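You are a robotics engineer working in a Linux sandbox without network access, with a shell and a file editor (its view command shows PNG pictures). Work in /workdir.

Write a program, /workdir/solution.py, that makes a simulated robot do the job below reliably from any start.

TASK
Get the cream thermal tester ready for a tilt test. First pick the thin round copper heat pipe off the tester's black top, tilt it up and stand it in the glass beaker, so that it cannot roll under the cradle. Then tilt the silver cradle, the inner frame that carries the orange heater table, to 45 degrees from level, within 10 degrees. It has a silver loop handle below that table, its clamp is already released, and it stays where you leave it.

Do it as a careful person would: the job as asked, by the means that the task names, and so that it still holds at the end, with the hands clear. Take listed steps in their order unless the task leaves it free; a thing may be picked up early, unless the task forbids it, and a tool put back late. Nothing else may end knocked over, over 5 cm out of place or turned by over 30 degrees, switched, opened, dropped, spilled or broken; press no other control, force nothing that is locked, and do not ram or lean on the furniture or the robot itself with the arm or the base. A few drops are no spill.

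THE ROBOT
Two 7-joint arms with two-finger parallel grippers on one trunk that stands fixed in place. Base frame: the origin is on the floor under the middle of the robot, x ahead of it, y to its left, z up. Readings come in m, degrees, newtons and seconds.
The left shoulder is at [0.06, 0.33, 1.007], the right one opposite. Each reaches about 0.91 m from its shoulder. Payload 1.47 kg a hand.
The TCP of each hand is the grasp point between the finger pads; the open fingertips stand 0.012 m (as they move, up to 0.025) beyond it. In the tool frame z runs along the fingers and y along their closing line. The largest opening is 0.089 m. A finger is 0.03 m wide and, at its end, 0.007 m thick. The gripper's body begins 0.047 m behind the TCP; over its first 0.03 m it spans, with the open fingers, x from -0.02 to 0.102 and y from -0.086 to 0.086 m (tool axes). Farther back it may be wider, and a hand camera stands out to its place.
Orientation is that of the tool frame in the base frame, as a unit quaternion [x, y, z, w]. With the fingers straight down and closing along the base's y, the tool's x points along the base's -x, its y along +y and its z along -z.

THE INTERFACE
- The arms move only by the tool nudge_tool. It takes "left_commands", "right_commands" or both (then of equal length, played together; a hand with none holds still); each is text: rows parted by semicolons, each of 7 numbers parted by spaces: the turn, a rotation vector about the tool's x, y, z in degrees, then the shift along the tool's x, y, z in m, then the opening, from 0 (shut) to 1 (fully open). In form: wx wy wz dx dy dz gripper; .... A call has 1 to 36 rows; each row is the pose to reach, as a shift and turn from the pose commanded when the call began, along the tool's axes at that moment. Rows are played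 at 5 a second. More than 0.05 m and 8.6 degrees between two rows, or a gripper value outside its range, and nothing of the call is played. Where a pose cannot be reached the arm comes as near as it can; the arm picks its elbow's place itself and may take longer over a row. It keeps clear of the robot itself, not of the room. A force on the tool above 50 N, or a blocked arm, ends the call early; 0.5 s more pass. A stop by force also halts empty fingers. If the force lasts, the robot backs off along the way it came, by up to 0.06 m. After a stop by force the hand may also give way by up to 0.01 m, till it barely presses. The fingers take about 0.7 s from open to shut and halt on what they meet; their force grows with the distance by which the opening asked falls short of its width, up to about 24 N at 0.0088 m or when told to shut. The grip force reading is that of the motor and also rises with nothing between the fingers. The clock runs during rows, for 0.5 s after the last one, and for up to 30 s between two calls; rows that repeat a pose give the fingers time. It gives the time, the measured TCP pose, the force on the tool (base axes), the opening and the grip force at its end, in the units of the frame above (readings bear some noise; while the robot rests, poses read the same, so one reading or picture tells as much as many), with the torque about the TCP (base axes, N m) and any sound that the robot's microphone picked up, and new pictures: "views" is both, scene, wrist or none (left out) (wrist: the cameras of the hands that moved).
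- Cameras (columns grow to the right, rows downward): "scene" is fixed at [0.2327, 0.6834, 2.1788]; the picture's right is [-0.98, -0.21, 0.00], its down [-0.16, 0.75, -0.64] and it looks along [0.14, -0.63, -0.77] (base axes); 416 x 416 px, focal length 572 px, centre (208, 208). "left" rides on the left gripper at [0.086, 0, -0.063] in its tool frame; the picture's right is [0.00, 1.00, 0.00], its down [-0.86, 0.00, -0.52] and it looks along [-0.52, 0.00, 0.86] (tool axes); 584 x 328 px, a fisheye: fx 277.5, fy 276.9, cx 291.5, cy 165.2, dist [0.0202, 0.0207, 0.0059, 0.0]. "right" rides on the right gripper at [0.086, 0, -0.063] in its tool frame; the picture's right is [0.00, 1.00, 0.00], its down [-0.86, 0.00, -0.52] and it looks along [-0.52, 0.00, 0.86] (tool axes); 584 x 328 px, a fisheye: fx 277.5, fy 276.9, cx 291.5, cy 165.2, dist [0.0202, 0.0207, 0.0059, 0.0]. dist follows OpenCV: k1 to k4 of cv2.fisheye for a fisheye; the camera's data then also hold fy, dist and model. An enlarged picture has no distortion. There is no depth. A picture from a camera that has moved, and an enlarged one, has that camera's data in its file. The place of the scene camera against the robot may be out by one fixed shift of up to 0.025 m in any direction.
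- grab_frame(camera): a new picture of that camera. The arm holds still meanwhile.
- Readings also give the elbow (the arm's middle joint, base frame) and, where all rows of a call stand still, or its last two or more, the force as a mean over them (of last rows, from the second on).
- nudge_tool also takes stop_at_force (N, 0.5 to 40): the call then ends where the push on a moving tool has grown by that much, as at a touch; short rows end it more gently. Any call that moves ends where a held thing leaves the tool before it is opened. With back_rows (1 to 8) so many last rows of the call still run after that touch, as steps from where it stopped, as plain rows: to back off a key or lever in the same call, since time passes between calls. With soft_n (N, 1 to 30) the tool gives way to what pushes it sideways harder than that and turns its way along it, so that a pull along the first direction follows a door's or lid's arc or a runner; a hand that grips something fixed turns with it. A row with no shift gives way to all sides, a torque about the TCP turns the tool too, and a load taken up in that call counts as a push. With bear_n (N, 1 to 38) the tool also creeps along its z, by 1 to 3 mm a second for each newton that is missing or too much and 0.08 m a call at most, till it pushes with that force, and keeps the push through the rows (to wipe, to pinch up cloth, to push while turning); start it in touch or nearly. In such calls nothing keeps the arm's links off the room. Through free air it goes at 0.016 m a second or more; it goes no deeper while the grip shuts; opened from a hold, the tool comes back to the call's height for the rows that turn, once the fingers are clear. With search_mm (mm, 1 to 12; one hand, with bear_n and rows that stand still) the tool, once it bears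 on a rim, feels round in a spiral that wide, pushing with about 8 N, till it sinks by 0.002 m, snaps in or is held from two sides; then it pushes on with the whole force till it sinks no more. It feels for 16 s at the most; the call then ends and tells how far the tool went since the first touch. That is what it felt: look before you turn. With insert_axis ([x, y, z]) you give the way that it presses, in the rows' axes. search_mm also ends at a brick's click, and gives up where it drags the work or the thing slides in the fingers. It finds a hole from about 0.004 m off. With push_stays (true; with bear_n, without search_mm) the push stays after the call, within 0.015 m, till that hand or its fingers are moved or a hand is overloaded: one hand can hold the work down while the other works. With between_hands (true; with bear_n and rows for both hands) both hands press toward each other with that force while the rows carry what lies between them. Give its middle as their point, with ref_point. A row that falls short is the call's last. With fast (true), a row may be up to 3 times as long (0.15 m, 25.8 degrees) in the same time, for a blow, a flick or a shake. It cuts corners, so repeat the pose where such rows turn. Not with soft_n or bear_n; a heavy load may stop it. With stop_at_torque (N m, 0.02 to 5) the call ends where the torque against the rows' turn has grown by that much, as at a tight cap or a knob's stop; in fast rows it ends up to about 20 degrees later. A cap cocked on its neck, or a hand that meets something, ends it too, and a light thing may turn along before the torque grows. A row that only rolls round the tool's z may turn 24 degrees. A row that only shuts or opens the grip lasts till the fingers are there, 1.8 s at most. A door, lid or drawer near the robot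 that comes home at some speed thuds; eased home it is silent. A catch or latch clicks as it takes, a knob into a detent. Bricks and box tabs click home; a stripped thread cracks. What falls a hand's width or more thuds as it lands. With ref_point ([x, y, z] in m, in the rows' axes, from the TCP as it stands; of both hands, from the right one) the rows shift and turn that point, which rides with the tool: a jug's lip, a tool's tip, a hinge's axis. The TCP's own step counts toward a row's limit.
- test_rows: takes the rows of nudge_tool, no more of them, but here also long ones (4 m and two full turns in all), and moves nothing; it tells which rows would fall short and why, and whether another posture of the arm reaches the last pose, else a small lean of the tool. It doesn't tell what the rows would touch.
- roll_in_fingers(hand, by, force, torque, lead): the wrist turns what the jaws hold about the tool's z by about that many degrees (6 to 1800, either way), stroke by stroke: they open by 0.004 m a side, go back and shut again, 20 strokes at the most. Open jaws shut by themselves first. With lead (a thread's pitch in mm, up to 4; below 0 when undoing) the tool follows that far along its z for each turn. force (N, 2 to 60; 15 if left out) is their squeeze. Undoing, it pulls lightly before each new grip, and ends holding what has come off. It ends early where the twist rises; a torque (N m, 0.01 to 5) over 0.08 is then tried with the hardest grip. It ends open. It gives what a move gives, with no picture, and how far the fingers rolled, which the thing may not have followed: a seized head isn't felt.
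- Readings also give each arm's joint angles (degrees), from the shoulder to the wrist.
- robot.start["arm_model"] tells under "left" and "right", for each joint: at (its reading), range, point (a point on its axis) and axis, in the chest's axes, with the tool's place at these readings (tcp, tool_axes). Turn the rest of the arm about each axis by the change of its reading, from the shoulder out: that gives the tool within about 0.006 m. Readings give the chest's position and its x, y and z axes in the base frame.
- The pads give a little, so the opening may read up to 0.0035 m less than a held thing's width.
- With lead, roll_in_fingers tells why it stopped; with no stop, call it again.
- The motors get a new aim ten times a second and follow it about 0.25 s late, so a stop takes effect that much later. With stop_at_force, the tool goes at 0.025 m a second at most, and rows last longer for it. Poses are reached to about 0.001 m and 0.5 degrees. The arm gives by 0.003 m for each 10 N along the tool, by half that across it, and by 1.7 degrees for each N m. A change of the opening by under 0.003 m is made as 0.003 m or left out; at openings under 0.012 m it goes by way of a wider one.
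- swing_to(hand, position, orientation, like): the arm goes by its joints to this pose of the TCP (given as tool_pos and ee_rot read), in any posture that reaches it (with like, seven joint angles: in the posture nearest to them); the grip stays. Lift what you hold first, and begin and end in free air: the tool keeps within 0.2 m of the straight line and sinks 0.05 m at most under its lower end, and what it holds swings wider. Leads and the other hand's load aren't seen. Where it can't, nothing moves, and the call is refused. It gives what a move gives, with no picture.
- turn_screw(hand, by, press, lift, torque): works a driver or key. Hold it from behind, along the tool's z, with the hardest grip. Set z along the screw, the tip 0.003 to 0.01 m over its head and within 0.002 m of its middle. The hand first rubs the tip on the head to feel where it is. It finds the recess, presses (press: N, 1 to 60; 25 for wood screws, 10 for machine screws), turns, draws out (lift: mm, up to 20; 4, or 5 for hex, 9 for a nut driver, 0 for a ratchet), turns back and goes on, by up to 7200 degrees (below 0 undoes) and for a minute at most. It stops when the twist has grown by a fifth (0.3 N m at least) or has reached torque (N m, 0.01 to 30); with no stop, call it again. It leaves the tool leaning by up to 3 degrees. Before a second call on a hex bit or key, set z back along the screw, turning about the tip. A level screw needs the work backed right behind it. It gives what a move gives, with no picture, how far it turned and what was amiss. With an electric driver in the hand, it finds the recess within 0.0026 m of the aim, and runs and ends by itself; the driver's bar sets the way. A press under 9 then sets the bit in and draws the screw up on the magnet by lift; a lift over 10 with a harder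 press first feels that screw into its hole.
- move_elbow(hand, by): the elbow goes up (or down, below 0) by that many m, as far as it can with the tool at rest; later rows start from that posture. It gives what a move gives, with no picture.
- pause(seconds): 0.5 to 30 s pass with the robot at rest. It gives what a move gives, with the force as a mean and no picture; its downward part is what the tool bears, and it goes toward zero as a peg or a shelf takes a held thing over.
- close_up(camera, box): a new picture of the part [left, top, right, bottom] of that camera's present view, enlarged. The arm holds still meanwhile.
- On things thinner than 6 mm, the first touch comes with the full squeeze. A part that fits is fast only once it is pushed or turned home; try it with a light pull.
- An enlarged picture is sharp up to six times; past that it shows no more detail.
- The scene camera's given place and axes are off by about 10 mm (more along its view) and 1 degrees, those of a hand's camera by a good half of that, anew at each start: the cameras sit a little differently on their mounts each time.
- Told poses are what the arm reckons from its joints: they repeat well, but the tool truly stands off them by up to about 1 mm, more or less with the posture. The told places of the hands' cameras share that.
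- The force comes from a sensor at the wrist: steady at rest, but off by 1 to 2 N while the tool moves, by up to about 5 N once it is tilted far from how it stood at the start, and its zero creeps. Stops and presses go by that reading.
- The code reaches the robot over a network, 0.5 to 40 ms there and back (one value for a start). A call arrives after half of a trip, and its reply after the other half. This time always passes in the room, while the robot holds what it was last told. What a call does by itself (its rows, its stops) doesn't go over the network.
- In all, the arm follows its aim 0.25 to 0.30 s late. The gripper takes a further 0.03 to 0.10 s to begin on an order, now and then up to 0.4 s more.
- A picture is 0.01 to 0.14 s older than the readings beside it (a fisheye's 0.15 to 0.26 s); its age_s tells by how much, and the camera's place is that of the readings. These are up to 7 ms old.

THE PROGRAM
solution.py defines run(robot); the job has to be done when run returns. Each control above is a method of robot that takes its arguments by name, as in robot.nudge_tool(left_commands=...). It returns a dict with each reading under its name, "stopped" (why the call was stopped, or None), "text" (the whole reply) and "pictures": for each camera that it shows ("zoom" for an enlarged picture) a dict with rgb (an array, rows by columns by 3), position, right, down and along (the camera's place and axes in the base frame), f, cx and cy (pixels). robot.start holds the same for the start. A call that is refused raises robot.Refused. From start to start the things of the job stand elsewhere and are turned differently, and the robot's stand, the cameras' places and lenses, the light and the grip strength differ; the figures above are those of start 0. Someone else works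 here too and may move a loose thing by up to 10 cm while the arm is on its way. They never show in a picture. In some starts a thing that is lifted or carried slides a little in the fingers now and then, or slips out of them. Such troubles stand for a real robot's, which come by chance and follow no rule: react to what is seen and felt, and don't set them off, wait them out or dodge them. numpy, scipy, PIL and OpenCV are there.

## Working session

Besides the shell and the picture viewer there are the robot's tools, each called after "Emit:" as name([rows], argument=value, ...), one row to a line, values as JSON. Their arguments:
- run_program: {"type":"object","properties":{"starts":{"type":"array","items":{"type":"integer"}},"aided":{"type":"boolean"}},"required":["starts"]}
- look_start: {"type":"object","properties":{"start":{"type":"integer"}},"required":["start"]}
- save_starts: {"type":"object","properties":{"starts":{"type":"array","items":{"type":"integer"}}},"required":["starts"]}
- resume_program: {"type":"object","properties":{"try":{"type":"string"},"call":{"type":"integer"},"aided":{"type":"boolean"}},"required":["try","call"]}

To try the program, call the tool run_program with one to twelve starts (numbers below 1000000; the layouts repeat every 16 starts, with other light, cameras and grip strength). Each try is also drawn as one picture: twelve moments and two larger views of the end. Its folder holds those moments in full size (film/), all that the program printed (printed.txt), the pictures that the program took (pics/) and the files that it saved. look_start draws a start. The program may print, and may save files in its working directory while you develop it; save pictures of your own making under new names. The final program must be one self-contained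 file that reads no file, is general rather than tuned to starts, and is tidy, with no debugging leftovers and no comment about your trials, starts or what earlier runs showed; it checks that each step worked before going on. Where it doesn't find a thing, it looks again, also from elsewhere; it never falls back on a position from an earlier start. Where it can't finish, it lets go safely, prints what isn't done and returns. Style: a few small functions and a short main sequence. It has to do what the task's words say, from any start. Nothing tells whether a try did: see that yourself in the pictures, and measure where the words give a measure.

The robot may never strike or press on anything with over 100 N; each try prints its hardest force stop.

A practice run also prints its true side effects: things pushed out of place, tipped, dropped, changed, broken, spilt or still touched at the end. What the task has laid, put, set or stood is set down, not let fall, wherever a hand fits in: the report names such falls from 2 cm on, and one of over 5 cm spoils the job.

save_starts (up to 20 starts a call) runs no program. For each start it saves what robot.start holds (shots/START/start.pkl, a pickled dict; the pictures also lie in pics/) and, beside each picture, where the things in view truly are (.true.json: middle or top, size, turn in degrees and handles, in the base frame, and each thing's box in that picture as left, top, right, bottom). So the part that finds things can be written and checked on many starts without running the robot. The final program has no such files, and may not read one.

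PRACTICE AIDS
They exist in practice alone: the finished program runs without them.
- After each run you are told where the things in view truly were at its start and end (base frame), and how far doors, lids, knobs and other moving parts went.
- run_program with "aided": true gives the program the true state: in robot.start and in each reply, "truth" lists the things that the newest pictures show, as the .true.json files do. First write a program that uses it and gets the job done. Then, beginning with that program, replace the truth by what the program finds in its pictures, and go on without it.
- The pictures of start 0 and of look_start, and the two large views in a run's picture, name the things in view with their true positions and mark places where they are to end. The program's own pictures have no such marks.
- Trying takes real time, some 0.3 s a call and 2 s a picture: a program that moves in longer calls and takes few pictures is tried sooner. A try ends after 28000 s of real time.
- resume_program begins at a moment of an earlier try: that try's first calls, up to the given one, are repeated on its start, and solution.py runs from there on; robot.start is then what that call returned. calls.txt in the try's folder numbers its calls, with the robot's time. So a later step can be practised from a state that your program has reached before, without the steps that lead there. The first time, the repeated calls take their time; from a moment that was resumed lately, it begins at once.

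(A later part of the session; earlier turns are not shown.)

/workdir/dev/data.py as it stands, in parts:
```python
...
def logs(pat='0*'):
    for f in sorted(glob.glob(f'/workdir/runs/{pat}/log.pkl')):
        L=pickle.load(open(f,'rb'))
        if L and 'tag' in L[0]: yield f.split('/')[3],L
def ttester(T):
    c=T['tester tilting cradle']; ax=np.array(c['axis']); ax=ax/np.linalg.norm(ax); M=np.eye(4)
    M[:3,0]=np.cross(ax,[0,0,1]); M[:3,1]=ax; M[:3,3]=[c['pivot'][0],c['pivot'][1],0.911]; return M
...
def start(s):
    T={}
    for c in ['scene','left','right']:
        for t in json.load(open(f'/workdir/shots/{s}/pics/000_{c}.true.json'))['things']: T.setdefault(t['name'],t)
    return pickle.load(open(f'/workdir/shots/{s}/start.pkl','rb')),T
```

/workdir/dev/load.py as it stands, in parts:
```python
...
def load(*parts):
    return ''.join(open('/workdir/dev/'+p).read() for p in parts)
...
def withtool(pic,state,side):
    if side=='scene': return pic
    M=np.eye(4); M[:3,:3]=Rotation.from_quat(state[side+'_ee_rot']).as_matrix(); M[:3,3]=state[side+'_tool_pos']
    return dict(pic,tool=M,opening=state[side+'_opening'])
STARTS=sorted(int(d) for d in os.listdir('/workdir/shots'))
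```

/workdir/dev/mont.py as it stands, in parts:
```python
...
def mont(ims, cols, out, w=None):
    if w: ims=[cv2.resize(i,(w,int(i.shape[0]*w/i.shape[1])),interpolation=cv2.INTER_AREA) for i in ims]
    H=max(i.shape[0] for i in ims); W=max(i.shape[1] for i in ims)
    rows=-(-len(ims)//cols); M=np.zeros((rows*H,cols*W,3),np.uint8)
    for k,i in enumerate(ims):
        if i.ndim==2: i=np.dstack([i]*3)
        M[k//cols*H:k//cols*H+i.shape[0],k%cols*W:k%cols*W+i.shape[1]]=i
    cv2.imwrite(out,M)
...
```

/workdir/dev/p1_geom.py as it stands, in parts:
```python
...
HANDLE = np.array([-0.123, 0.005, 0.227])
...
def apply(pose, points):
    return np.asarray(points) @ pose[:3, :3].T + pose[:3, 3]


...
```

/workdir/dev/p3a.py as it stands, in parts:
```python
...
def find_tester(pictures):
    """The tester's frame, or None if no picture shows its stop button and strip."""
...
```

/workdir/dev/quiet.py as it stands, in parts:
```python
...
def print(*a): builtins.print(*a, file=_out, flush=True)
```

```bash
cd /workdir/dev; cat spy.py aid1.py quiet.py load.py data.py off.py
```

```text
import pickle
np.set_printoptions(suppress=True, linewidth=200, precision=4)
class Spy:
    def __init__(s, robot):
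        s.r = robot; s.start = robot.start; s.Refused = robot.Refused; s.T = {t['name']: t for t in robot.start['truth']}; s.log = [dict(tag='start', cam=c, zoom=False, pic=p, truth=dict(s.T), state={a: b for a, b in robot.start.items() if a not in ('pictures', 'text', 'truth')}) for c, p in robot.start['pictures'].items()]; s.last = robot.start; s.tag = ''
    def __getattr__(s, name):
        def f(**k):
            try: r = getattr(s.r, name)(**k)
            except s.r.Refused as e:
                print('  REFUSED', s.tag, name, str(e)[:100]); raise
            if 'clock' in r: s.last = r
            for t in r.get('truth', []):
                o = s.T.get(t['name'])
                if o and 'size' in t and np.linalg.norm(np.subtract(o['centre'], t['centre'])) > 0.004 and not (t['name'] == 'round heat pipe' and s.held):
                    print('  MOVED', s.tag, name, t['name'], o['centre'], '->', t['centre'], o['yaw'], t['yaw'], 'tcp', s.last['right_tool_pos'], s.last['clock'])
                s.T[t['name']] = t
            if r['stopped']: print('  stop', s.tag, name, r['stopped'][:150])
            for key in r:
                if 'sound' in key or 'heard' in key: print('  ', key, r[key])
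            for c, p in r['pictures'].items():
                s.log.append(dict(tag=s.tag, cam=k.get('camera', c), zoom=c == 'zoom', pic=p, truth=dict(s.T), state={a: b for a, b in s.last.items() if a not in ('pictures', 'text', 'truth')}))
            return r
        return f
    held = False

def tpipe(T):
    p = T['round heat pipe']; return np.array(p['centre']) + np.outer([-0.08, 0.08], heading(p['yaw']))
def tbeaker(T): return np.array(T['glass beaker']['centre']) + 0.0475 * Z

def zoom(cell, cam, pic, P, w):
    import sys; sys.path.insert(0, '/workdir/dev'); from base import project
    u = project(pic, P); H, W = pic['rgb'].shape[:2]
    u = np.clip(u, w, [W - w, H - w])
    return cell.robot.close_up(camera=cam, box=[int(u[0] - w), int(u[1] - w), int(u[0] + w), int(u[1] + w)])

def run(robot):
    S = Spy(robot)
    try: job(S)
    except Failed as e: print('FAILED', e)
    finally: pickle.dump(S.log, open('log.pkl', 'wb'))



import pickle
np.set_printoptions(suppress=True, linewidth=200, precision=4)
class Spy:
    def __init__(s, robot):
        s.r = robot; s.start = robot.start; s.Refused = robot.Refused; s.T = {t['name']: t for t in robot.start['truth']}; s.log = [dict(tag='start', cam=c, zoom=False, pic=p, truth=dict(s.T), state={a: b for a, b in robot.start.items() if a not in ('pictures', 'text', 'truth')}) for c, p in robot.start['pictures'].items()]; s.last = robot.start; s.tag = ''
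    def __getattr__(s, name):
        def f(**k):
            try: r = getattr(s.r, name)(**k)
            except s.r.Refused as e:
                print('  REFUSED', s.tag, name, str(e)[:100]); raise
            if 'clock' in r: s.last = r
            for t in r.get('truth', []):
                o = s.T.get(t['name'])
                if o and 'size' in t and np.linalg.norm(np.subtract(o['centre'], t['centre'])) > 0.004 and not (t['name'] == 'round heat pipe' and s.held):
                    print('  MOVED', s.tag, name, t['name'], o['centre'], '->', t['centre'], o['yaw'], t['yaw'], 'tcp', s.last['right_tool_pos'], s.last['clock'])
                s.T[t['name']] = t
            if r['stopped']: print('  stop', s.tag, name, r['stopped'][:150])
            for key in r:
                if 'sound' in key or 'heard' in key: print('  ', key, r[key])
            for c, p in r['pictures'].items():
                s.log.append(dict(tag=s.tag, cam=k.get('camera', c), zoom=c == 'zoom', pic=p, truth=dict(s.T), state={a: b for a, b in s.last.items() if a not in ('pictures', 'text', 'truth')}))
            return r
        return f
    held = False

def tpipe(T):
    p = T['round heat pipe']; return np.array(p['centre']) + np.outer([-0.08, 0.08], heading(p['yaw']))
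def tbeaker(T): return np.array(T['glass beaker']['centre']) + 0.0475 * Z

def zoom(cell, cam, pic, P, w):
    import sys; sys.path.insert(0, '/workdir/dev'); from base import project
    u = project(pic, P); H, W = pic['rgb'].shape[:2]
    u = np.clip(u, w, [W - w, H - w])
    return cell.robot.close_up(camera=cam, box=[int(u[0] - w), int(u[1] - w), int(u[0] + w), int(u[1] + w)])

def run(robot):
    S = Spy(robot)
    try: job(S)
    except Failed as e: print('FAILED', e)
    finally: pickle.dump(S.log, open('log.pkl', 'wb'))

def job(S):
    cell = Cell(S); L, R = cell.arms; T = S.T
    c = T['tester tilting cradle']; ax = unit(np.array(c['axis']))
    cell.tester = frame(np.cross(ax, Z), Z, [c['pivot'][0], c['pivot'][1], TOP_HEIGHT])
    cell.clutter = np.array([[*apply(cell.tester, [0.043, -0.465, 0])[:2], 0.045, 1.026], [*apply(cell.tester, [0.093, -0.395, 0])[:2], 0.05, 1.16]])
    cell.beaker = tbeaker(T)
    def snap(a): return S.grab_frame(camera=a.side)['pictures'][a.side]
    def inhand(tag):
        p = T['round heat pipe']; print(tag, 'pipe in tool', apply(np.linalg.inv(R.tool), p['centre']), 'tilt', p['tilt'], 'open', R.opening, S.last['right_gripper_force'], 'F', S.last['right_ft_force'], S.last['right_torque'], S.last['clock'])
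    for a in cell.arms: cell.set_grip(a, OPEN)
    S.tag = 'park'; park(cell, L)
    yaw = np.degrees(np.arctan2(cell.tester[1, 0], cell.tester[0, 0]))
    for y in (-0.6, -0.42, -0.24):
        S.tag = 'survey'; view(cell, R, apply(cell.tester, [-0.02, y, 0]), (0.4, 0.34), (72, 62), yaw + np.array([165, 180, 195]), (0, 180)); snap(R)
    S.tag = 'beaker'; view(cell, R, tbeaker(T), (0.2, 0.26), (80, 65)); zoom(cell, 'right', snap(R), tbeaker(T), 90)
    for attempt in range(3):
        S.tag = 'pick'; cell.beaker = tbeaker(T); pipe = tpipe(T); route = cell.approach(R, *grasp_routes(pipe)); snap(R)
        if np.abs(tpipe(T) - pipe).max() > 0.003: continue
        g = route[-1]
        cell.move(R, [shift(0.010 * Z) @ g]); snap(R)
        if np.abs(tpipe(T) - pipe).max() > 0.003: cell.move(R, route[:1]); continue
        st = cell.move(R, [shift(-0.012 * Z) @ g], 0.0012, stop_at_force=4)
        print('touch dz', R.tool[2, 3] - g[2, 3], S.last['right_ft_force'], 'z', g[:3, 2], 'y', g[:3, 1], R.opening)
        cell.move(R, [shift(0.003 * Z) @ R.tool]); cell.set_grip(R, 0); inhand('closed')
        held = apply(np.linalg.inv(R.tool), pipe); held = held[np.argsort(np.abs(held[:, 0]))]; held[:, 1] = 0
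        S.held = True; S.tag = 'lift'; cell.move(R, [shift(0.02 * Z) @ R.tool, route[0]], 0.012); snap(R); inhand('lifted')
        if R.opening < 0.003: S.held = False; cell.set_grip(R, OPEN); continue
        R.carry([(*c, 0.005) for c in np.linspace(*held, 11)[:-1]])
        S.tag = 'carry'
        for k in range(2):
            cell.beaker = tbeaker(T); route = cell.approach(R, *insert_routes(cell.beaker, held)); snap(R); inhand('above')
            sc = S.grab_frame(camera='scene')['pictures']['scene']; zoom(cell, 'scene', sc, tbeaker(T) + 0.05 * Z, 60)
            if np.abs(tbeaker(T) - cell.beaker).max() < 0.003: break
        if R.opening < 0.003: S.held = False; R.carry([]); cell.set_grip(R, OPEN); continue
        S.tag = 'insert'; down = unit(route[2][:3, 3] - route[0][:3, 3])
        cell.move(R, [shift(-0.015 * down) @ route[2]], 0.012, stop_at_force=5)
        cell.move(R, [shift(0.015 * down) @ route[2]], 0.0015, stop_at_force=2); snap(R); inhand('in')
        print('bottom', (R.tool[:3, 3] - route[2][:3, 3]) @ down)
        cell.set_grip(R, OPEN); R.carry([])
        cell.move(R, [R.tool @ shift(-0.06 * Z)]); S.tag = 'placed'; snap(R); print(T['round heat pipe'], T['glass beaker'])
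        break
    S.tag = 'check'; cell.beaker = cell.beaker + 0.05 * Z
    view(cell, R, tbeaker(T), (0.25, 0.3), (60, 75, 45)); snap(R)
    S.tag = 'park2'; park(cell, R)
    cell.avoid_handle = False; ro, co = handle_routes(cell)
    a = min(cell.arms, key=lambda a: min([o[0] for o in cell.options(a, ro, co, HANDLE_TILTS)], default=99))
    S.tag = 'handle'; route = cell.approach(a, ro, co, HANDLE_TILTS); snap(a)
    cell.move(a, route[1:2], 0.012, stop_at_force=10); cell.set_grip(a, 0); snap(a); print('handle', a.side, a.opening, S.last[a.side + '_ft_force'])
    g = np.linalg.inv(cell.cradle(0)) @ a.tool
    for t in (15, 30, 45):
        cell.move(a, [cell.cradle(x) @ g for x in np.linspace(t - 13.5, t, 10)]); print(t, a.opening, S.last[a.side + '_ft_force'], S.last[a.side + '_torque'], T['tester tilting cradle']['now'])
    cell.set_grip(a, OPEN); cell.move(a, [a.tool @ shift(-0.08 * Z)]); S.tag = 'tilted'; snap(a)
_out = open('trace.txt', 'w')
import builtins
def print(*a): builtins.print(*a, file=_out, flush=True)
import json,pickle,time,sys,glob,os
from data import *
def load(*parts):
    return ''.join(open('/workdir/dev/'+p).read() for p in parts)
import numpy as np
from scipy.spatial.transform import Rotation
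np.set_printoptions(suppress=True,linewidth=200,precision=3)
def withtool(pic,state,side):
    if side=='scene': return pic
    M=np.eye(4); M[:3,:3]=Rotation.from_quat(state[side+'_ee_rot']).as_matrix(); M[:3,3]=state[side+'_tool_pos']
    return dict(pic,tool=M,opening=state[side+'_opening'])
STARTS=sorted(int(d) for d in os.listdir('/workdir/shots'))
import glob,pickle,json,sys,re
import numpy as np
from mont import mont
def logs(pat='0*'):
    for f in sorted(glob.glob(f'/workdir/runs/{pat}/log.pkl')):
        L=pickle.load(open(f,'rb'))
        if L and 'tag' in L[0]: yield f.split('/')[3],L
def ttester(T):
    c=T['tester tilting cradle']; ax=np.array(c['axis']); ax=ax/np.linalg.norm(ax); M=np.eye(4)
    M[:3,0]=np.cross(ax,[0,0,1]); M[:3,1]=ax; M[:3,3]=[c['pivot'][0],c['pivot'][1],0.911]; return M
def tpipe(T):
    p=T['round heat pipe']; a=np.radians(p['yaw']); return np.array(p['centre'])+np.outer([-0.08,0.08],[np.cos(a),np.sin(a),0])
def tbeaker(T): return np.array(T['glass beaker']['centre'])+[0,0,0.0475]
def start(s):
    T={}
    for c in ['scene','left','right']:
        for t in json.load(open(f'/workdir/shots/{s}/pics/000_{c}.true.json'))['things']: T.setdefault(t['name'],t)
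    return pickle.load(open(f'/workdir/shots/{s}/start.pkl','rb')),T
import json,pickle,time,sys
exec(open('/workdir/dev/p1_geom.py').read()+open('/workdir/dev/p2_motion.py').read()+open('/workdir/dev/p4_task.py').read())
np.set_printoptions(suppress=True,linewidth=200,precision=3)
def truth(s):
    T={}
    for c in ['scene','left','right']:
        for t in json.load(open(f'/workdir/shots/{s%16}/pics/000_{c}.true.json'))['things']: T.setdefault(t['name'],t)
    return parse(T)
def parse(T):
    c=T['tester tilting cradle']; ax=unit(np.array(c['axis']))
    tester=frame(np.cross(ax,Z),Z,[c['pivot'][0],c['pivot'][1],TOP_HEIGHT])
    p=T['round heat pipe']; pipe=np.array(p['centre'])+np.outer([-0.08,0.08],heading(p['yaw']))
    b=np.array(T['glass beaker']['centre'])+0.0475*Z
    cl=np.array([[*apply(tester,[0.043,-0.465,0])[:2],0.045,1.026],[*apply(tester,[0.093,-0.395,0])[:2],0.055,1.16]])
    return tester,pipe,b,cl
class Fake:
    class Refused(Exception): pass
    def __init__(s,n): s.start=pickle.load(open(f'/workdir/shots/{n}/start.pkl','rb')); s.state=dict(s.start); s.n=0
    def swing_to(s,hand,position,orientation,like):
        s.state.update({hand+'_joint angles':like,hand+'_tool_pos':position,hand+'_ee_rot':orientation}); s.n+=1; return s.state
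def track(cell,arm,poses,tilts=None):
    g=[]
    for k,p in enumerate(poses):
        q,ok=arm.solve(p[None],arm.q[None],20); 
        cell.call('swing_to',hand=arm.side,position=p[:3,3],orientation=Rotation.from_matrix(p[:3,:3]).as_quat(),like=np.degrees(q[0])); cell.robot.n-=1
        g.append(round(1000*np.sort(cell.gaps(arm,q,tilts[k] if tilts else 0)[0])[[0,4]][1]))
    return g
if __name__=='__main__':
  for s in [int(a) for a in sys.argv[1:]] or range(16):
    t0=time.time(); cell=Cell(Fake(s)); cell.tester,pipe,cell.beaker,cell.clutter=truth(s); L,R=cell.arms; F=cell.robot
    out=[s,'g0',[round(cell.gaps(a,a.q).min()*1000) for a in cell.arms]]
    def n(): k=F.n; F.n=0; return k
    try:
        park(cell,L); out+=['park',n()]
        for y in(-0.25,-0.55): view(cell,R,apply(cell.tester,[-0.05,y,0]),(0.4,0.33)); out+=[n()]
        ro,co=grasp_routes(pipe); r=cell.approach(R,ro,co); held=apply(np.linalg.inv(r[-1]),pipe); held=held[np.argsort(np.abs(held[:,0]))]
        out+=['grasp',n(),held[1].round(3),round(r[0][2,1],2),track(cell,R,r)]; R.carry([(*c,0.005) for c in np.linspace(*held,11)[:-1]]); track(cell,R,r[:1])
        cell.entering=True
        ro,co=insert_routes(cell.beaker,held); r=cell.approach(R,ro,co); out+=['ins',n(),r[0][:3,2].round(2),track(cell,R,r)]; R.carry([]); cell.entering=False
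        park(cell,R); out+=['park',n()]
        cell.avoid_handle=False; ro,co=handle_routes(cell); o=[cell.options(a,ro,co,HANDLE_TILTS) for a in cell.arms]; c=[x[0][0] if x else 99 for x in o]
        a=cell.arms[int(np.argmin(c))]; r=cell.approach(a,ro,co,HANDLE_TILTS); out+=['handle',np.round(c,1),n(),(cell.tester[:3,:3].T@r[0][:3,2]).round(2),track(cell,a,r,HANDLE_TILTS)]
    except Failed as e: out+=[e]
    print(*out,'t',round(time.time()-t0))
```

View /workdir/start0/pics/000_scene.png

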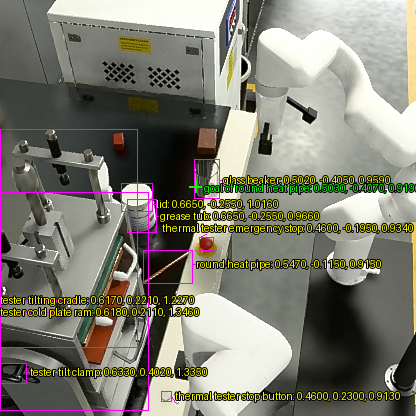

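```bash
cd /workdir/dev; cat mont.py tv3.py tv6.py tv7.py; ls ../runs; ls ../runs/011_start32
```

```text
import sys, cv2, numpy as np
def mont(ims, cols, out, w=None):
    if w: ims=[cv2.resize(i,(w,int(i.shape[0]*w/i.shape[1])),interpolation=cv2.INTER_AREA) for i in ims]
    H=max(i.shape[0] for i in ims); W=max(i.shape[1] for i in ims)
    rows=-(-len(ims)//cols); M=np.zeros((rows*H,cols*W,3),np.uint8)
    for k,i in enumerate(ims):
        if i.ndim==2: i=np.dstack([i]*3)
        M[k//cols*H:k//cols*H+i.shape[0],k%cols*W:k%cols*W+i.shape[1]]=i
    cv2.imwrite(out,M)
if __name__=='__main__':
    mont([cv2.imread(f) for f in sys.argv[3:]],int(sys.argv[1]),'/workdir/v/m.png',int(sys.argv[2]) or None)
from load import *
exec(load('p1_geom.py','p2_motion.py','p3a.py','p3b.py'))
for name,L in logs(sys.argv[1]):
    tt=ttester(L[-1]['truth']); out=[name[-2:]]; t0=time.time()
    for e in L:
        if e['tag'] in('survey','pick') or (e['tag']=='start' and e['cam']=='right'):
            if 'round heat pipe' not in e['truth']: continue
            p=withtool(e['pic'],e['state'],e['cam']); tp=tpipe(e['truth'])
            ends,fit=find_pipe(p,tt@shift(0.004*Z),(-0.22,0.3),(-0.9,0.1))
            if (ends[1]-ends[0])@(tp[1]-tp[0])<0: ends=ends[::-1]
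            u=unit(tp[1]-tp[0]); d=ends.mean(0)-tp.mean(0); v=np.cross(Z,u)
            out.append('%s %.2f(%d,%d,%d)'%(e['tag'][:2],fit,1000*d@u,1000*d@v,np.degrees(np.arcsin(unit(ends[1]-ends[0])@v))))
    print(*out,round(time.time()-t0,1))
from load import *
exec(load('p1_geom.py','p2_motion.py','p3a.py','p3b.py'))
EPS=float(sys.argv[2]); WID=float(sys.argv[3]); ims=[]
for name,L in logs(sys.argv[1]):
    tt=ttester(L[-1]['truth']); out=[name[-2:]]; t0=time.time(); tb=tbeaker([e for e in L if e['tag']=='beaker'][0]['truth'])
    rim=grid(tt@shift(0.095*Z),(-0.27,0.35),(-0.95,0.1),0.0015); flo=rim-0.091*Z
    near=np.linalg.norm(rim[...,:2]-tb[:2],axis=-1)<0.02
    def rep(tag,s):
        k=np.unravel_index(np.where(near,s,-9).argmax(),s.shape); far=np.linalg.norm(rim[...,:2]-tb[:2],axis=-1)>0.04; j=np.unravel_index(np.where(far,s,-9).argmax(),s.shape)
        out.append('%s %.2f(%d,%d)/%.2f'%(tag,s[k],*(1000*(rim[k]-tb))[:2],s[j])+(str((apply(np.linalg.inv(tt),rim[j])[:2]*100).round().astype(int)) if tag=='sum' else ''))
    S=[]
    for e in L:
        if e['tag'] in('survey','beaker'):
            p=withtool(e['pic'],e['state'],e['cam']); a=ring_fit(p,rim,0.0335); b=ring_fit(p,flo,0.031)
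            s=(2*a+ndimage.maximum_filter(b,5))/3
            if e['tag']=='survey': S.append(ndimage.maximum_filter(s,9))
            else: rep(e['tag'][:2],s)
    rep('sum',ndimage.gaussian_filter(np.mean(S,0),2))
    print(*out,round(time.time()-t0,1))
from load import *
exec(load('p1_geom.py','p2_motion.py','p3a.py','p3b.py','p3c.py'))
ims=[]
for name,L in logs(sys.argv[1]):
    tt=ttester(L[-1]['truth']); t0=time.time()
    P=[withtool(e['pic'],e['state'],e['cam']) for e in L if e['tag']=='survey' or (e['tag']=='start' and e['cam']=='right')]
    C=find_clutter(P,tt); im=cv2.resize(cv2.applyColorMap((np.clip(DBG,0,1)*255).astype(np.uint8),cv2.COLORMAP_VIRIDIS),None,fx=4,fy=4,interpolation=0)
    def px(p): return (int((p[1]+0.9)/0.005*4+2),int((p[0]-STRIP_EDGE)/0.005*4+2))
    for c in C:
        p=apply(np.linalg.inv(tt),[*c[:2],0]); cv2.circle(im,px(p),int(c[2]*800),(255,255,255),1); cv2.putText(im,"%d %.2f"%(100*(c[3]-0.911),c[4]),px(p),0,0.4,(0,0,255))
    for p,r in(((0.043,-0.465),0.043),((0.093,-0.395),0.035)): cv2.circle(im,px(p),int(r*800),(255,0,255),1)
    cv2.putText(im,name[-2:]+' n=%d %.1fs'%(len(C),time.time()-t0),(5,15),0,0.5,(0,255,255)); ims.append(im)
mont(ims,3,'../v/m.png')
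002_start1
003_start0
004_start15
005_start0
006_start3
007_start3
008_start0
009_start17
009_start18
009_start19
009_start20
009_start21
009_start22
009_start23
009_start24
011_start32
011_start33
011_start34
011_start35
011_start36
011_start37
011_start38
011_start39
011_start40
011_start41
011_start42
011_start43
012_start39
013_start22
013_start33
013_start34
013_start36
013_start37
013_start38
013_start40
013_start41
014_start32
015_start32
calls.txt
film
film.png
log.pkl
pics
printed.txt
solution.py
trace.txt
```

```bash
cd /workdir/dev; cat > sh1.py <<'E'
from load import *
import cv2
name,L=next(logs(sys.argv[1])); ims=[]
for e in L:
    if e['cam']=='scene' and not e['zoom']: continue
    im=np.ascontiguousarray(e['pic']['rgb'][...,::-1]); im=cv2.resize(im,(int(im.shape[1]*328/im.shape[0]),328)); cv2.putText(im,e['tag'],(5,20),0,0.7,(0,255,255),2); ims.append(im)
mont(ims,4,'../v/m.png',480)
E
python3 sh1.py 011_start34
```

```text
(no output)
```

View /workdir/v/m.png

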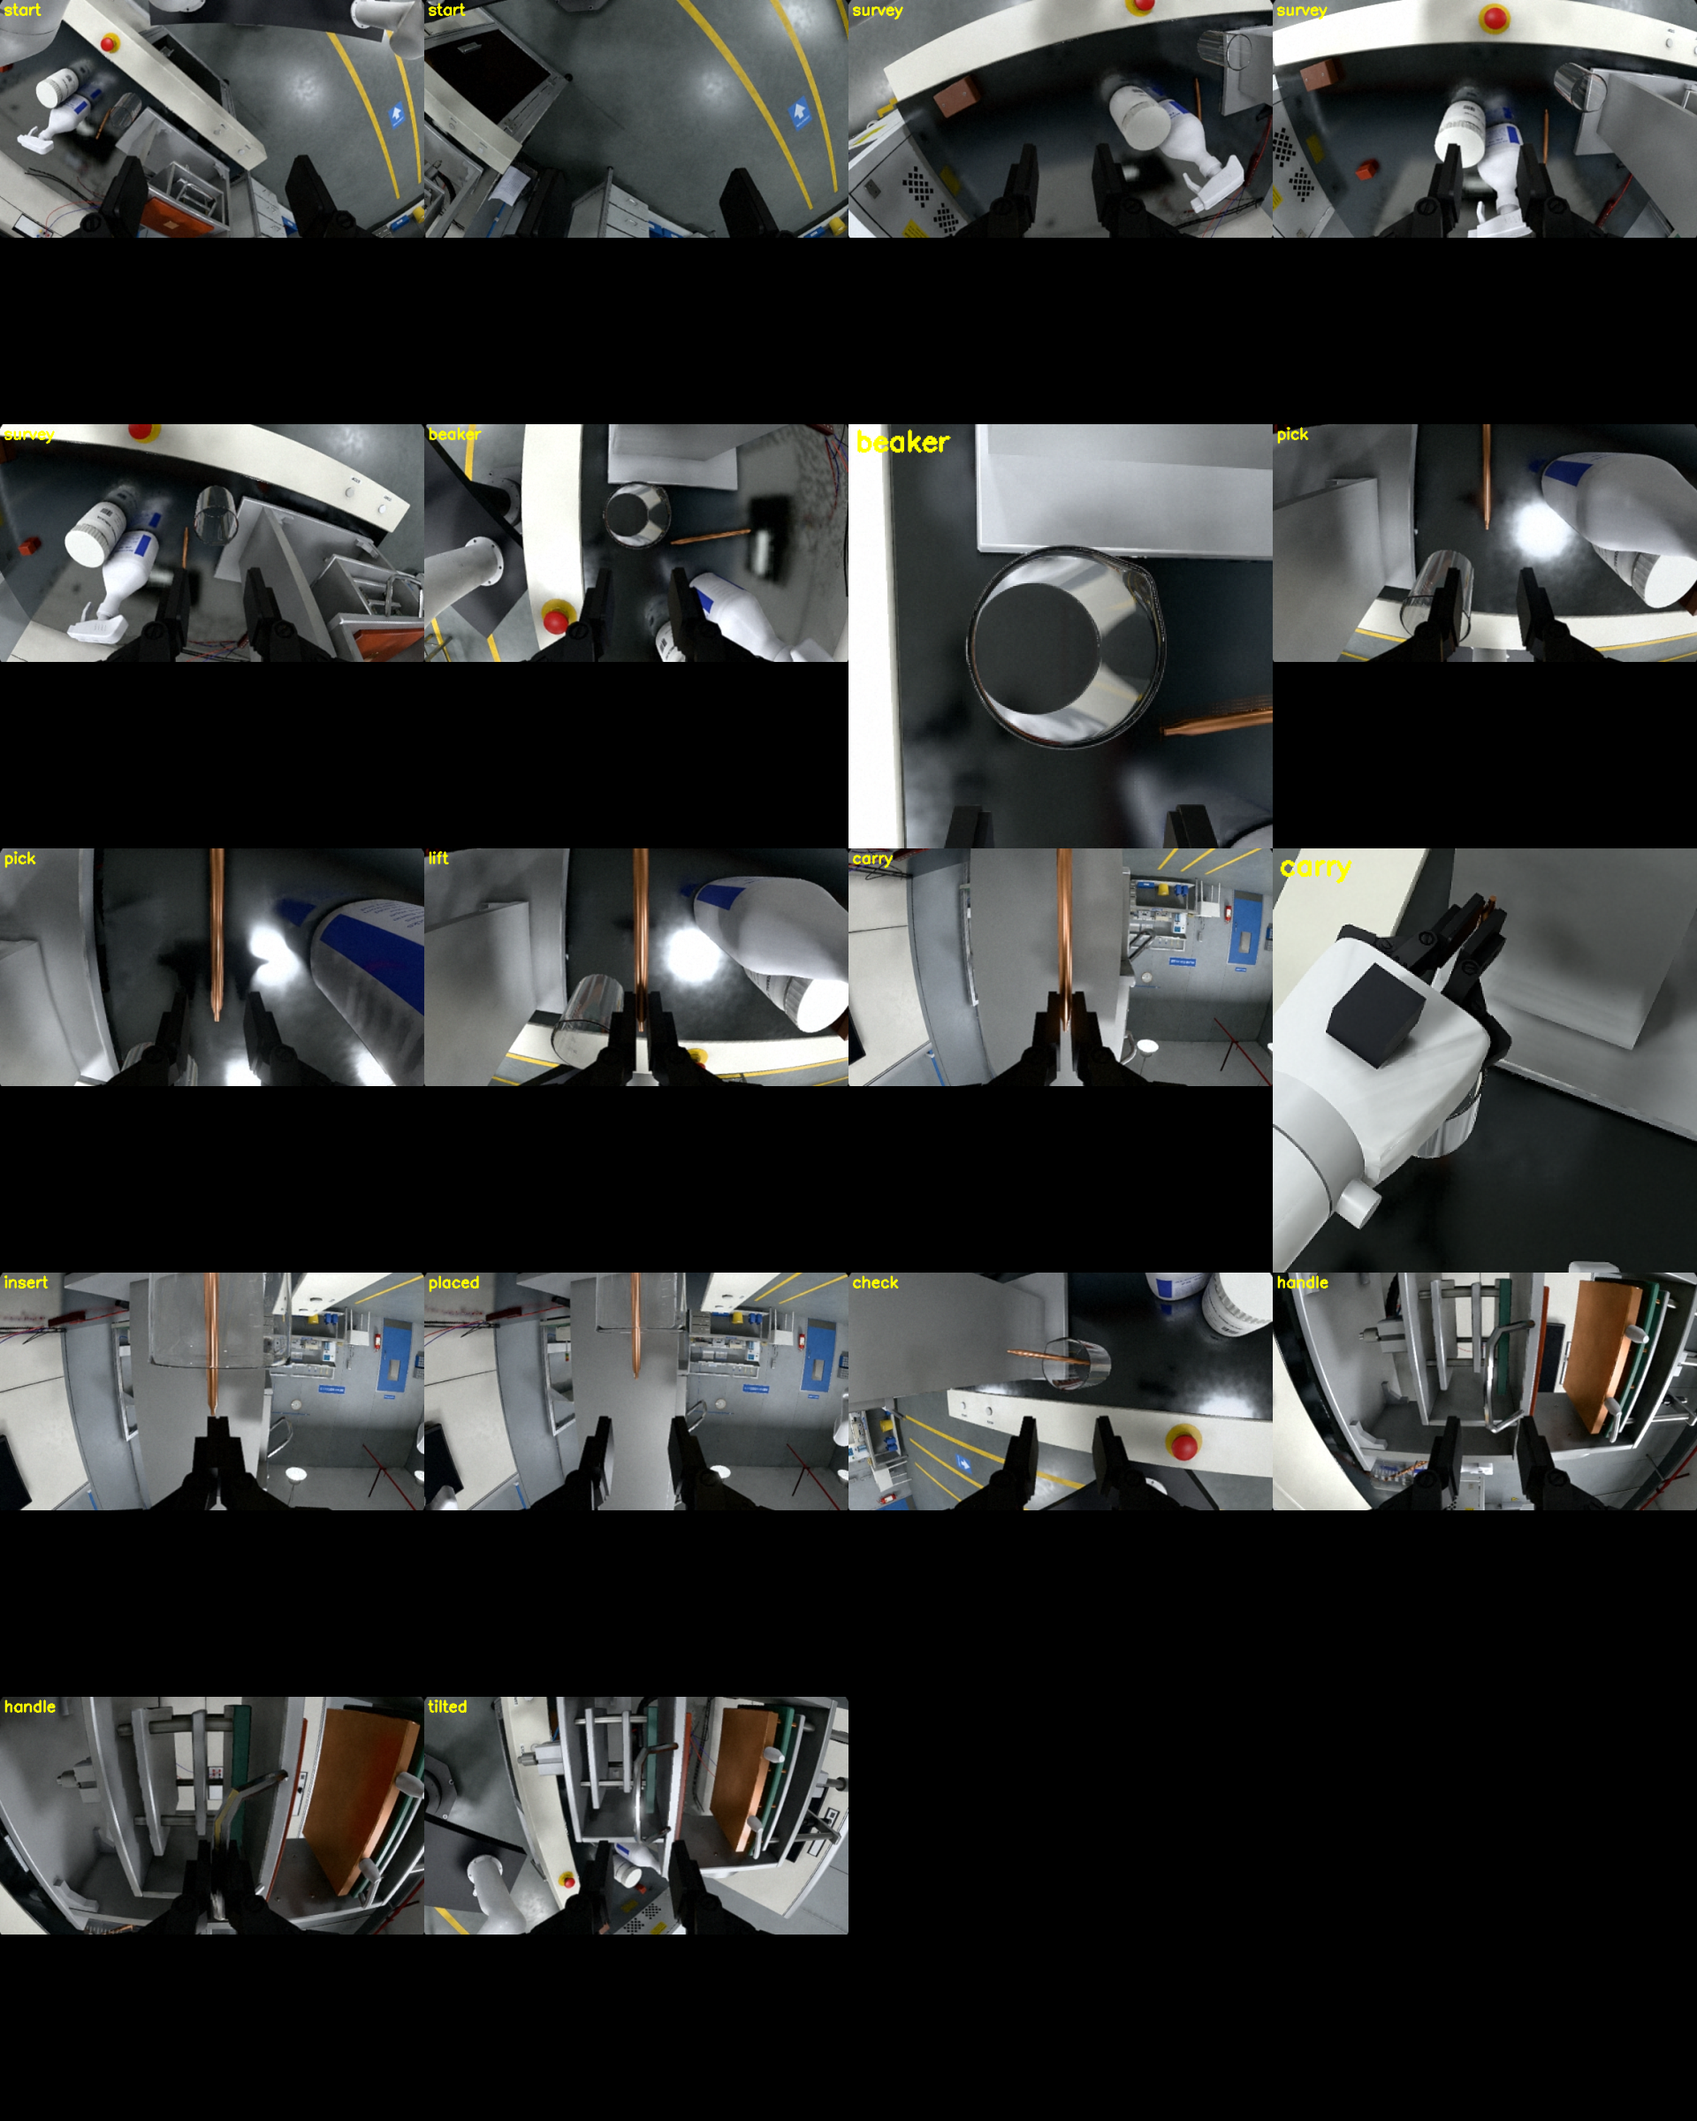

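```bash
cd /workdir/dev; cat > tv8.py <<'E'
from load import *
exec(load('p1_geom.py','p2_motion.py','p3a.py','p3b.py'))
print({start(s)[1]['tester tilting cradle']['now'] for s in STARTS if 'tester tilting cradle' in start(s)[1]})
print(start(0)[0]['arm_model']['right']['range'], start(0)[0]['arm_model']['left']['range'])
for name,L in logs('0[01][19]*'):
    tt=ttester(L[-1]['truth']); t0=time.time(); out=[name[-2:]]
    for tags in(('start',),('survey',),('start','survey')):
        P=[withtool(e['pic'],e['state'],e['cam']) for e in L if e['tag'] in tags and e['cam']!='scene']
        T=find_tester(P); out.append((1000*(apply(np.linalg.inv(tt)@T,HANDLE)-HANDLE))[:2].round() if T is not None else None)
    print(*out,round(time.time()-t0,1))
E
python3 tv8.py; python3 tv3.py '011*'
```

```text
{-0.0}
[[-175.0, 175.0], [-116.0, 118.0], [-175.0, 175.0], [-3.0, 181.0], [-175.0, 175.0], [-95.0, 178.0], [-175.0, 175.0]] [[-175.0, 175.0], [-116.0, 118.0], [-175.0, 175.0], [-3.0, 181.0], [-175.0, 175.0], [-95.0, 178.0], [-175.0, 175.0]]
17 None [ 4. -1.] [ 4. -1.] 1.9
18 None [-7.  0.] [-7.  0.] 2.0
19 None [-4.  5.] [-4.  5.] 1.8
20 None [ 2. -4.] [ 2. -4.] 1.8
21 None [4. 0.] [4. 0.] 2.0
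22 None [-5.  3.] [-5.  3.] 1.9
23 None [-1. -4.] [-1. -4.] 2.0
24 None [ 9. -8.] [ 9. -8.] 2.1
32 [-3. -9.] [6. 9.] [ 0. -9.] 4.7
33 [-11.   3.] [13. -3.] [ 11. -11.] 4.8
34 [-1.  3.] [0. 1.] [-1.  3.] 4.7
35 [ 0. -5.] [5. 0.] [4. 1.] 4.6
36 [-8. -4.] [4. 3.] [-1. -4.] 4.4
37 [ 7. -6.] [-3.  6.] [ 4. -4.] 4.6
38 [ 5. -2.] [8. 5.] [6. 5.] 4.8
39 [-9. -7.] [6. 5.] [4. 5.] 4.8
40 [-7. -0.] [-7.  6.] [-7.  3.] 4.8
41 [15. -2.] [ 5. -5.] [ 4. -4.] 4.9
42 [-2. -8.] [ 2. -8.] [-1. -8.] 4.3
43 [-4.  2.] [-5. -7.] [-5. -1.] 4.9
32 st 0.60(8,2,1) su 0.65(7,11,0) su 0.64(-17,0,0) su 0.57(-14,-1,0) pi 0.68(0,8,0) pi 0.00(189,-11,-79) pi 0.66(0,6,-1) pi 0.61(0,4,-1) 5.0
33 st 0.38(-2,-19,0) su 0.68(3,12,-1) su 0.40(-51,4,-1) su 0.20(-11,-3,-6) pi 0.66(9,0,0) pi 0.60(15,1,0) pi 0.65(8,0,0) pi 0.61(11,1,-1) pi 0.68(10,-1,0) pi 0.59(15,1,0) 6.1
34 st 0.66(6,-4,0) su 0.42(8,8,3) su 0.41(8,0,3) su 0.50(5,-6,0) pi 0.48(-4,2,0) pi 0.45(-10,2,0) 3.7
35 st 0.62(5,1,-1) su 0.63(2,12,0) su 0.63(-2,5,0) su 0.49(0,0,-1) pi 0.61(-1,1,0) pi 0.57(-36,3,0) pi 0.53(2,1,0) pi 0.48(10,0,0) 4.8
36 st 0.48(5,-7,2) su 0.63(17,-11,-2) su 0.66(7,2,-3) su 0.12(0,13,-9) pi 0.66(-5,-5,0) pi 0.53(-4,-5,-1) pi 0.67(0,-3,0) pi 0.55(-3,-4,-2) pi 0.66(0,-2,0) pi 0.60(-4,-5,0) 6.1
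37 st 0.68(7,-6,0) su 0.58(4,-6,0) su 0.50(2,4,0) su 0.66(0,8,2) pi 0.69(1,-5,0) pi 0.62(1,-5,0) pi 0.70(2,-6,0) pi 0.62(0,-4,0) 4.7
38 st 0.43(1,-4,-2) su 0.56(1,4,0) su 0.50(0,4,0) su 0.52(-6,3,1) pi 0.56(-1,-4,0) pi 0.62(-1,-1,0) 3.4
39 st 0.65(-11,2,0) su 0.68(10,-2,0) su 0.69(8,-1,1) su 0.42(9,-3,1) pi 0.67(-4,-5,0) pi 0.65(-3,-4,0) 4.1
40 st 0.68(-10,3,0) su 0.68(2,-10,-1) su 0.69(-3,6,0) su 0.70(-7,7,0) pi 0.70(-9,8,0) pi 0.68(-15,7,0) pi 0.70(-12,8,0) pi 0.67(-12,8,0) pi 0.69(-14,7,0) pi 0.65(-12,6,0) 5.4
41 st 0.63(-1,9,-2) su 0.64(7,6,0) su 0.64(8,1,0) su 0.41(0,0,-2) pi 0.67(-3,-2,-1) pi 0.62(-1,-2,0) 3.3
42 st 0.41(-8,14,-1) su 0.50(-7,15,0) su 0.58(-6,8,0) su 0.52(-13,7,0) pi 0.67(-4,3,0) pi 0.66(-7,4,0) 3.6
43 st 0.62(0,5,-1) su 0.63(-11,6,0) su 0.64(-9,1,0) su 0.42(-7,-2,3) pi 0.55(0,-4,0) pi 0.38(-17,17,1) 3.5
```

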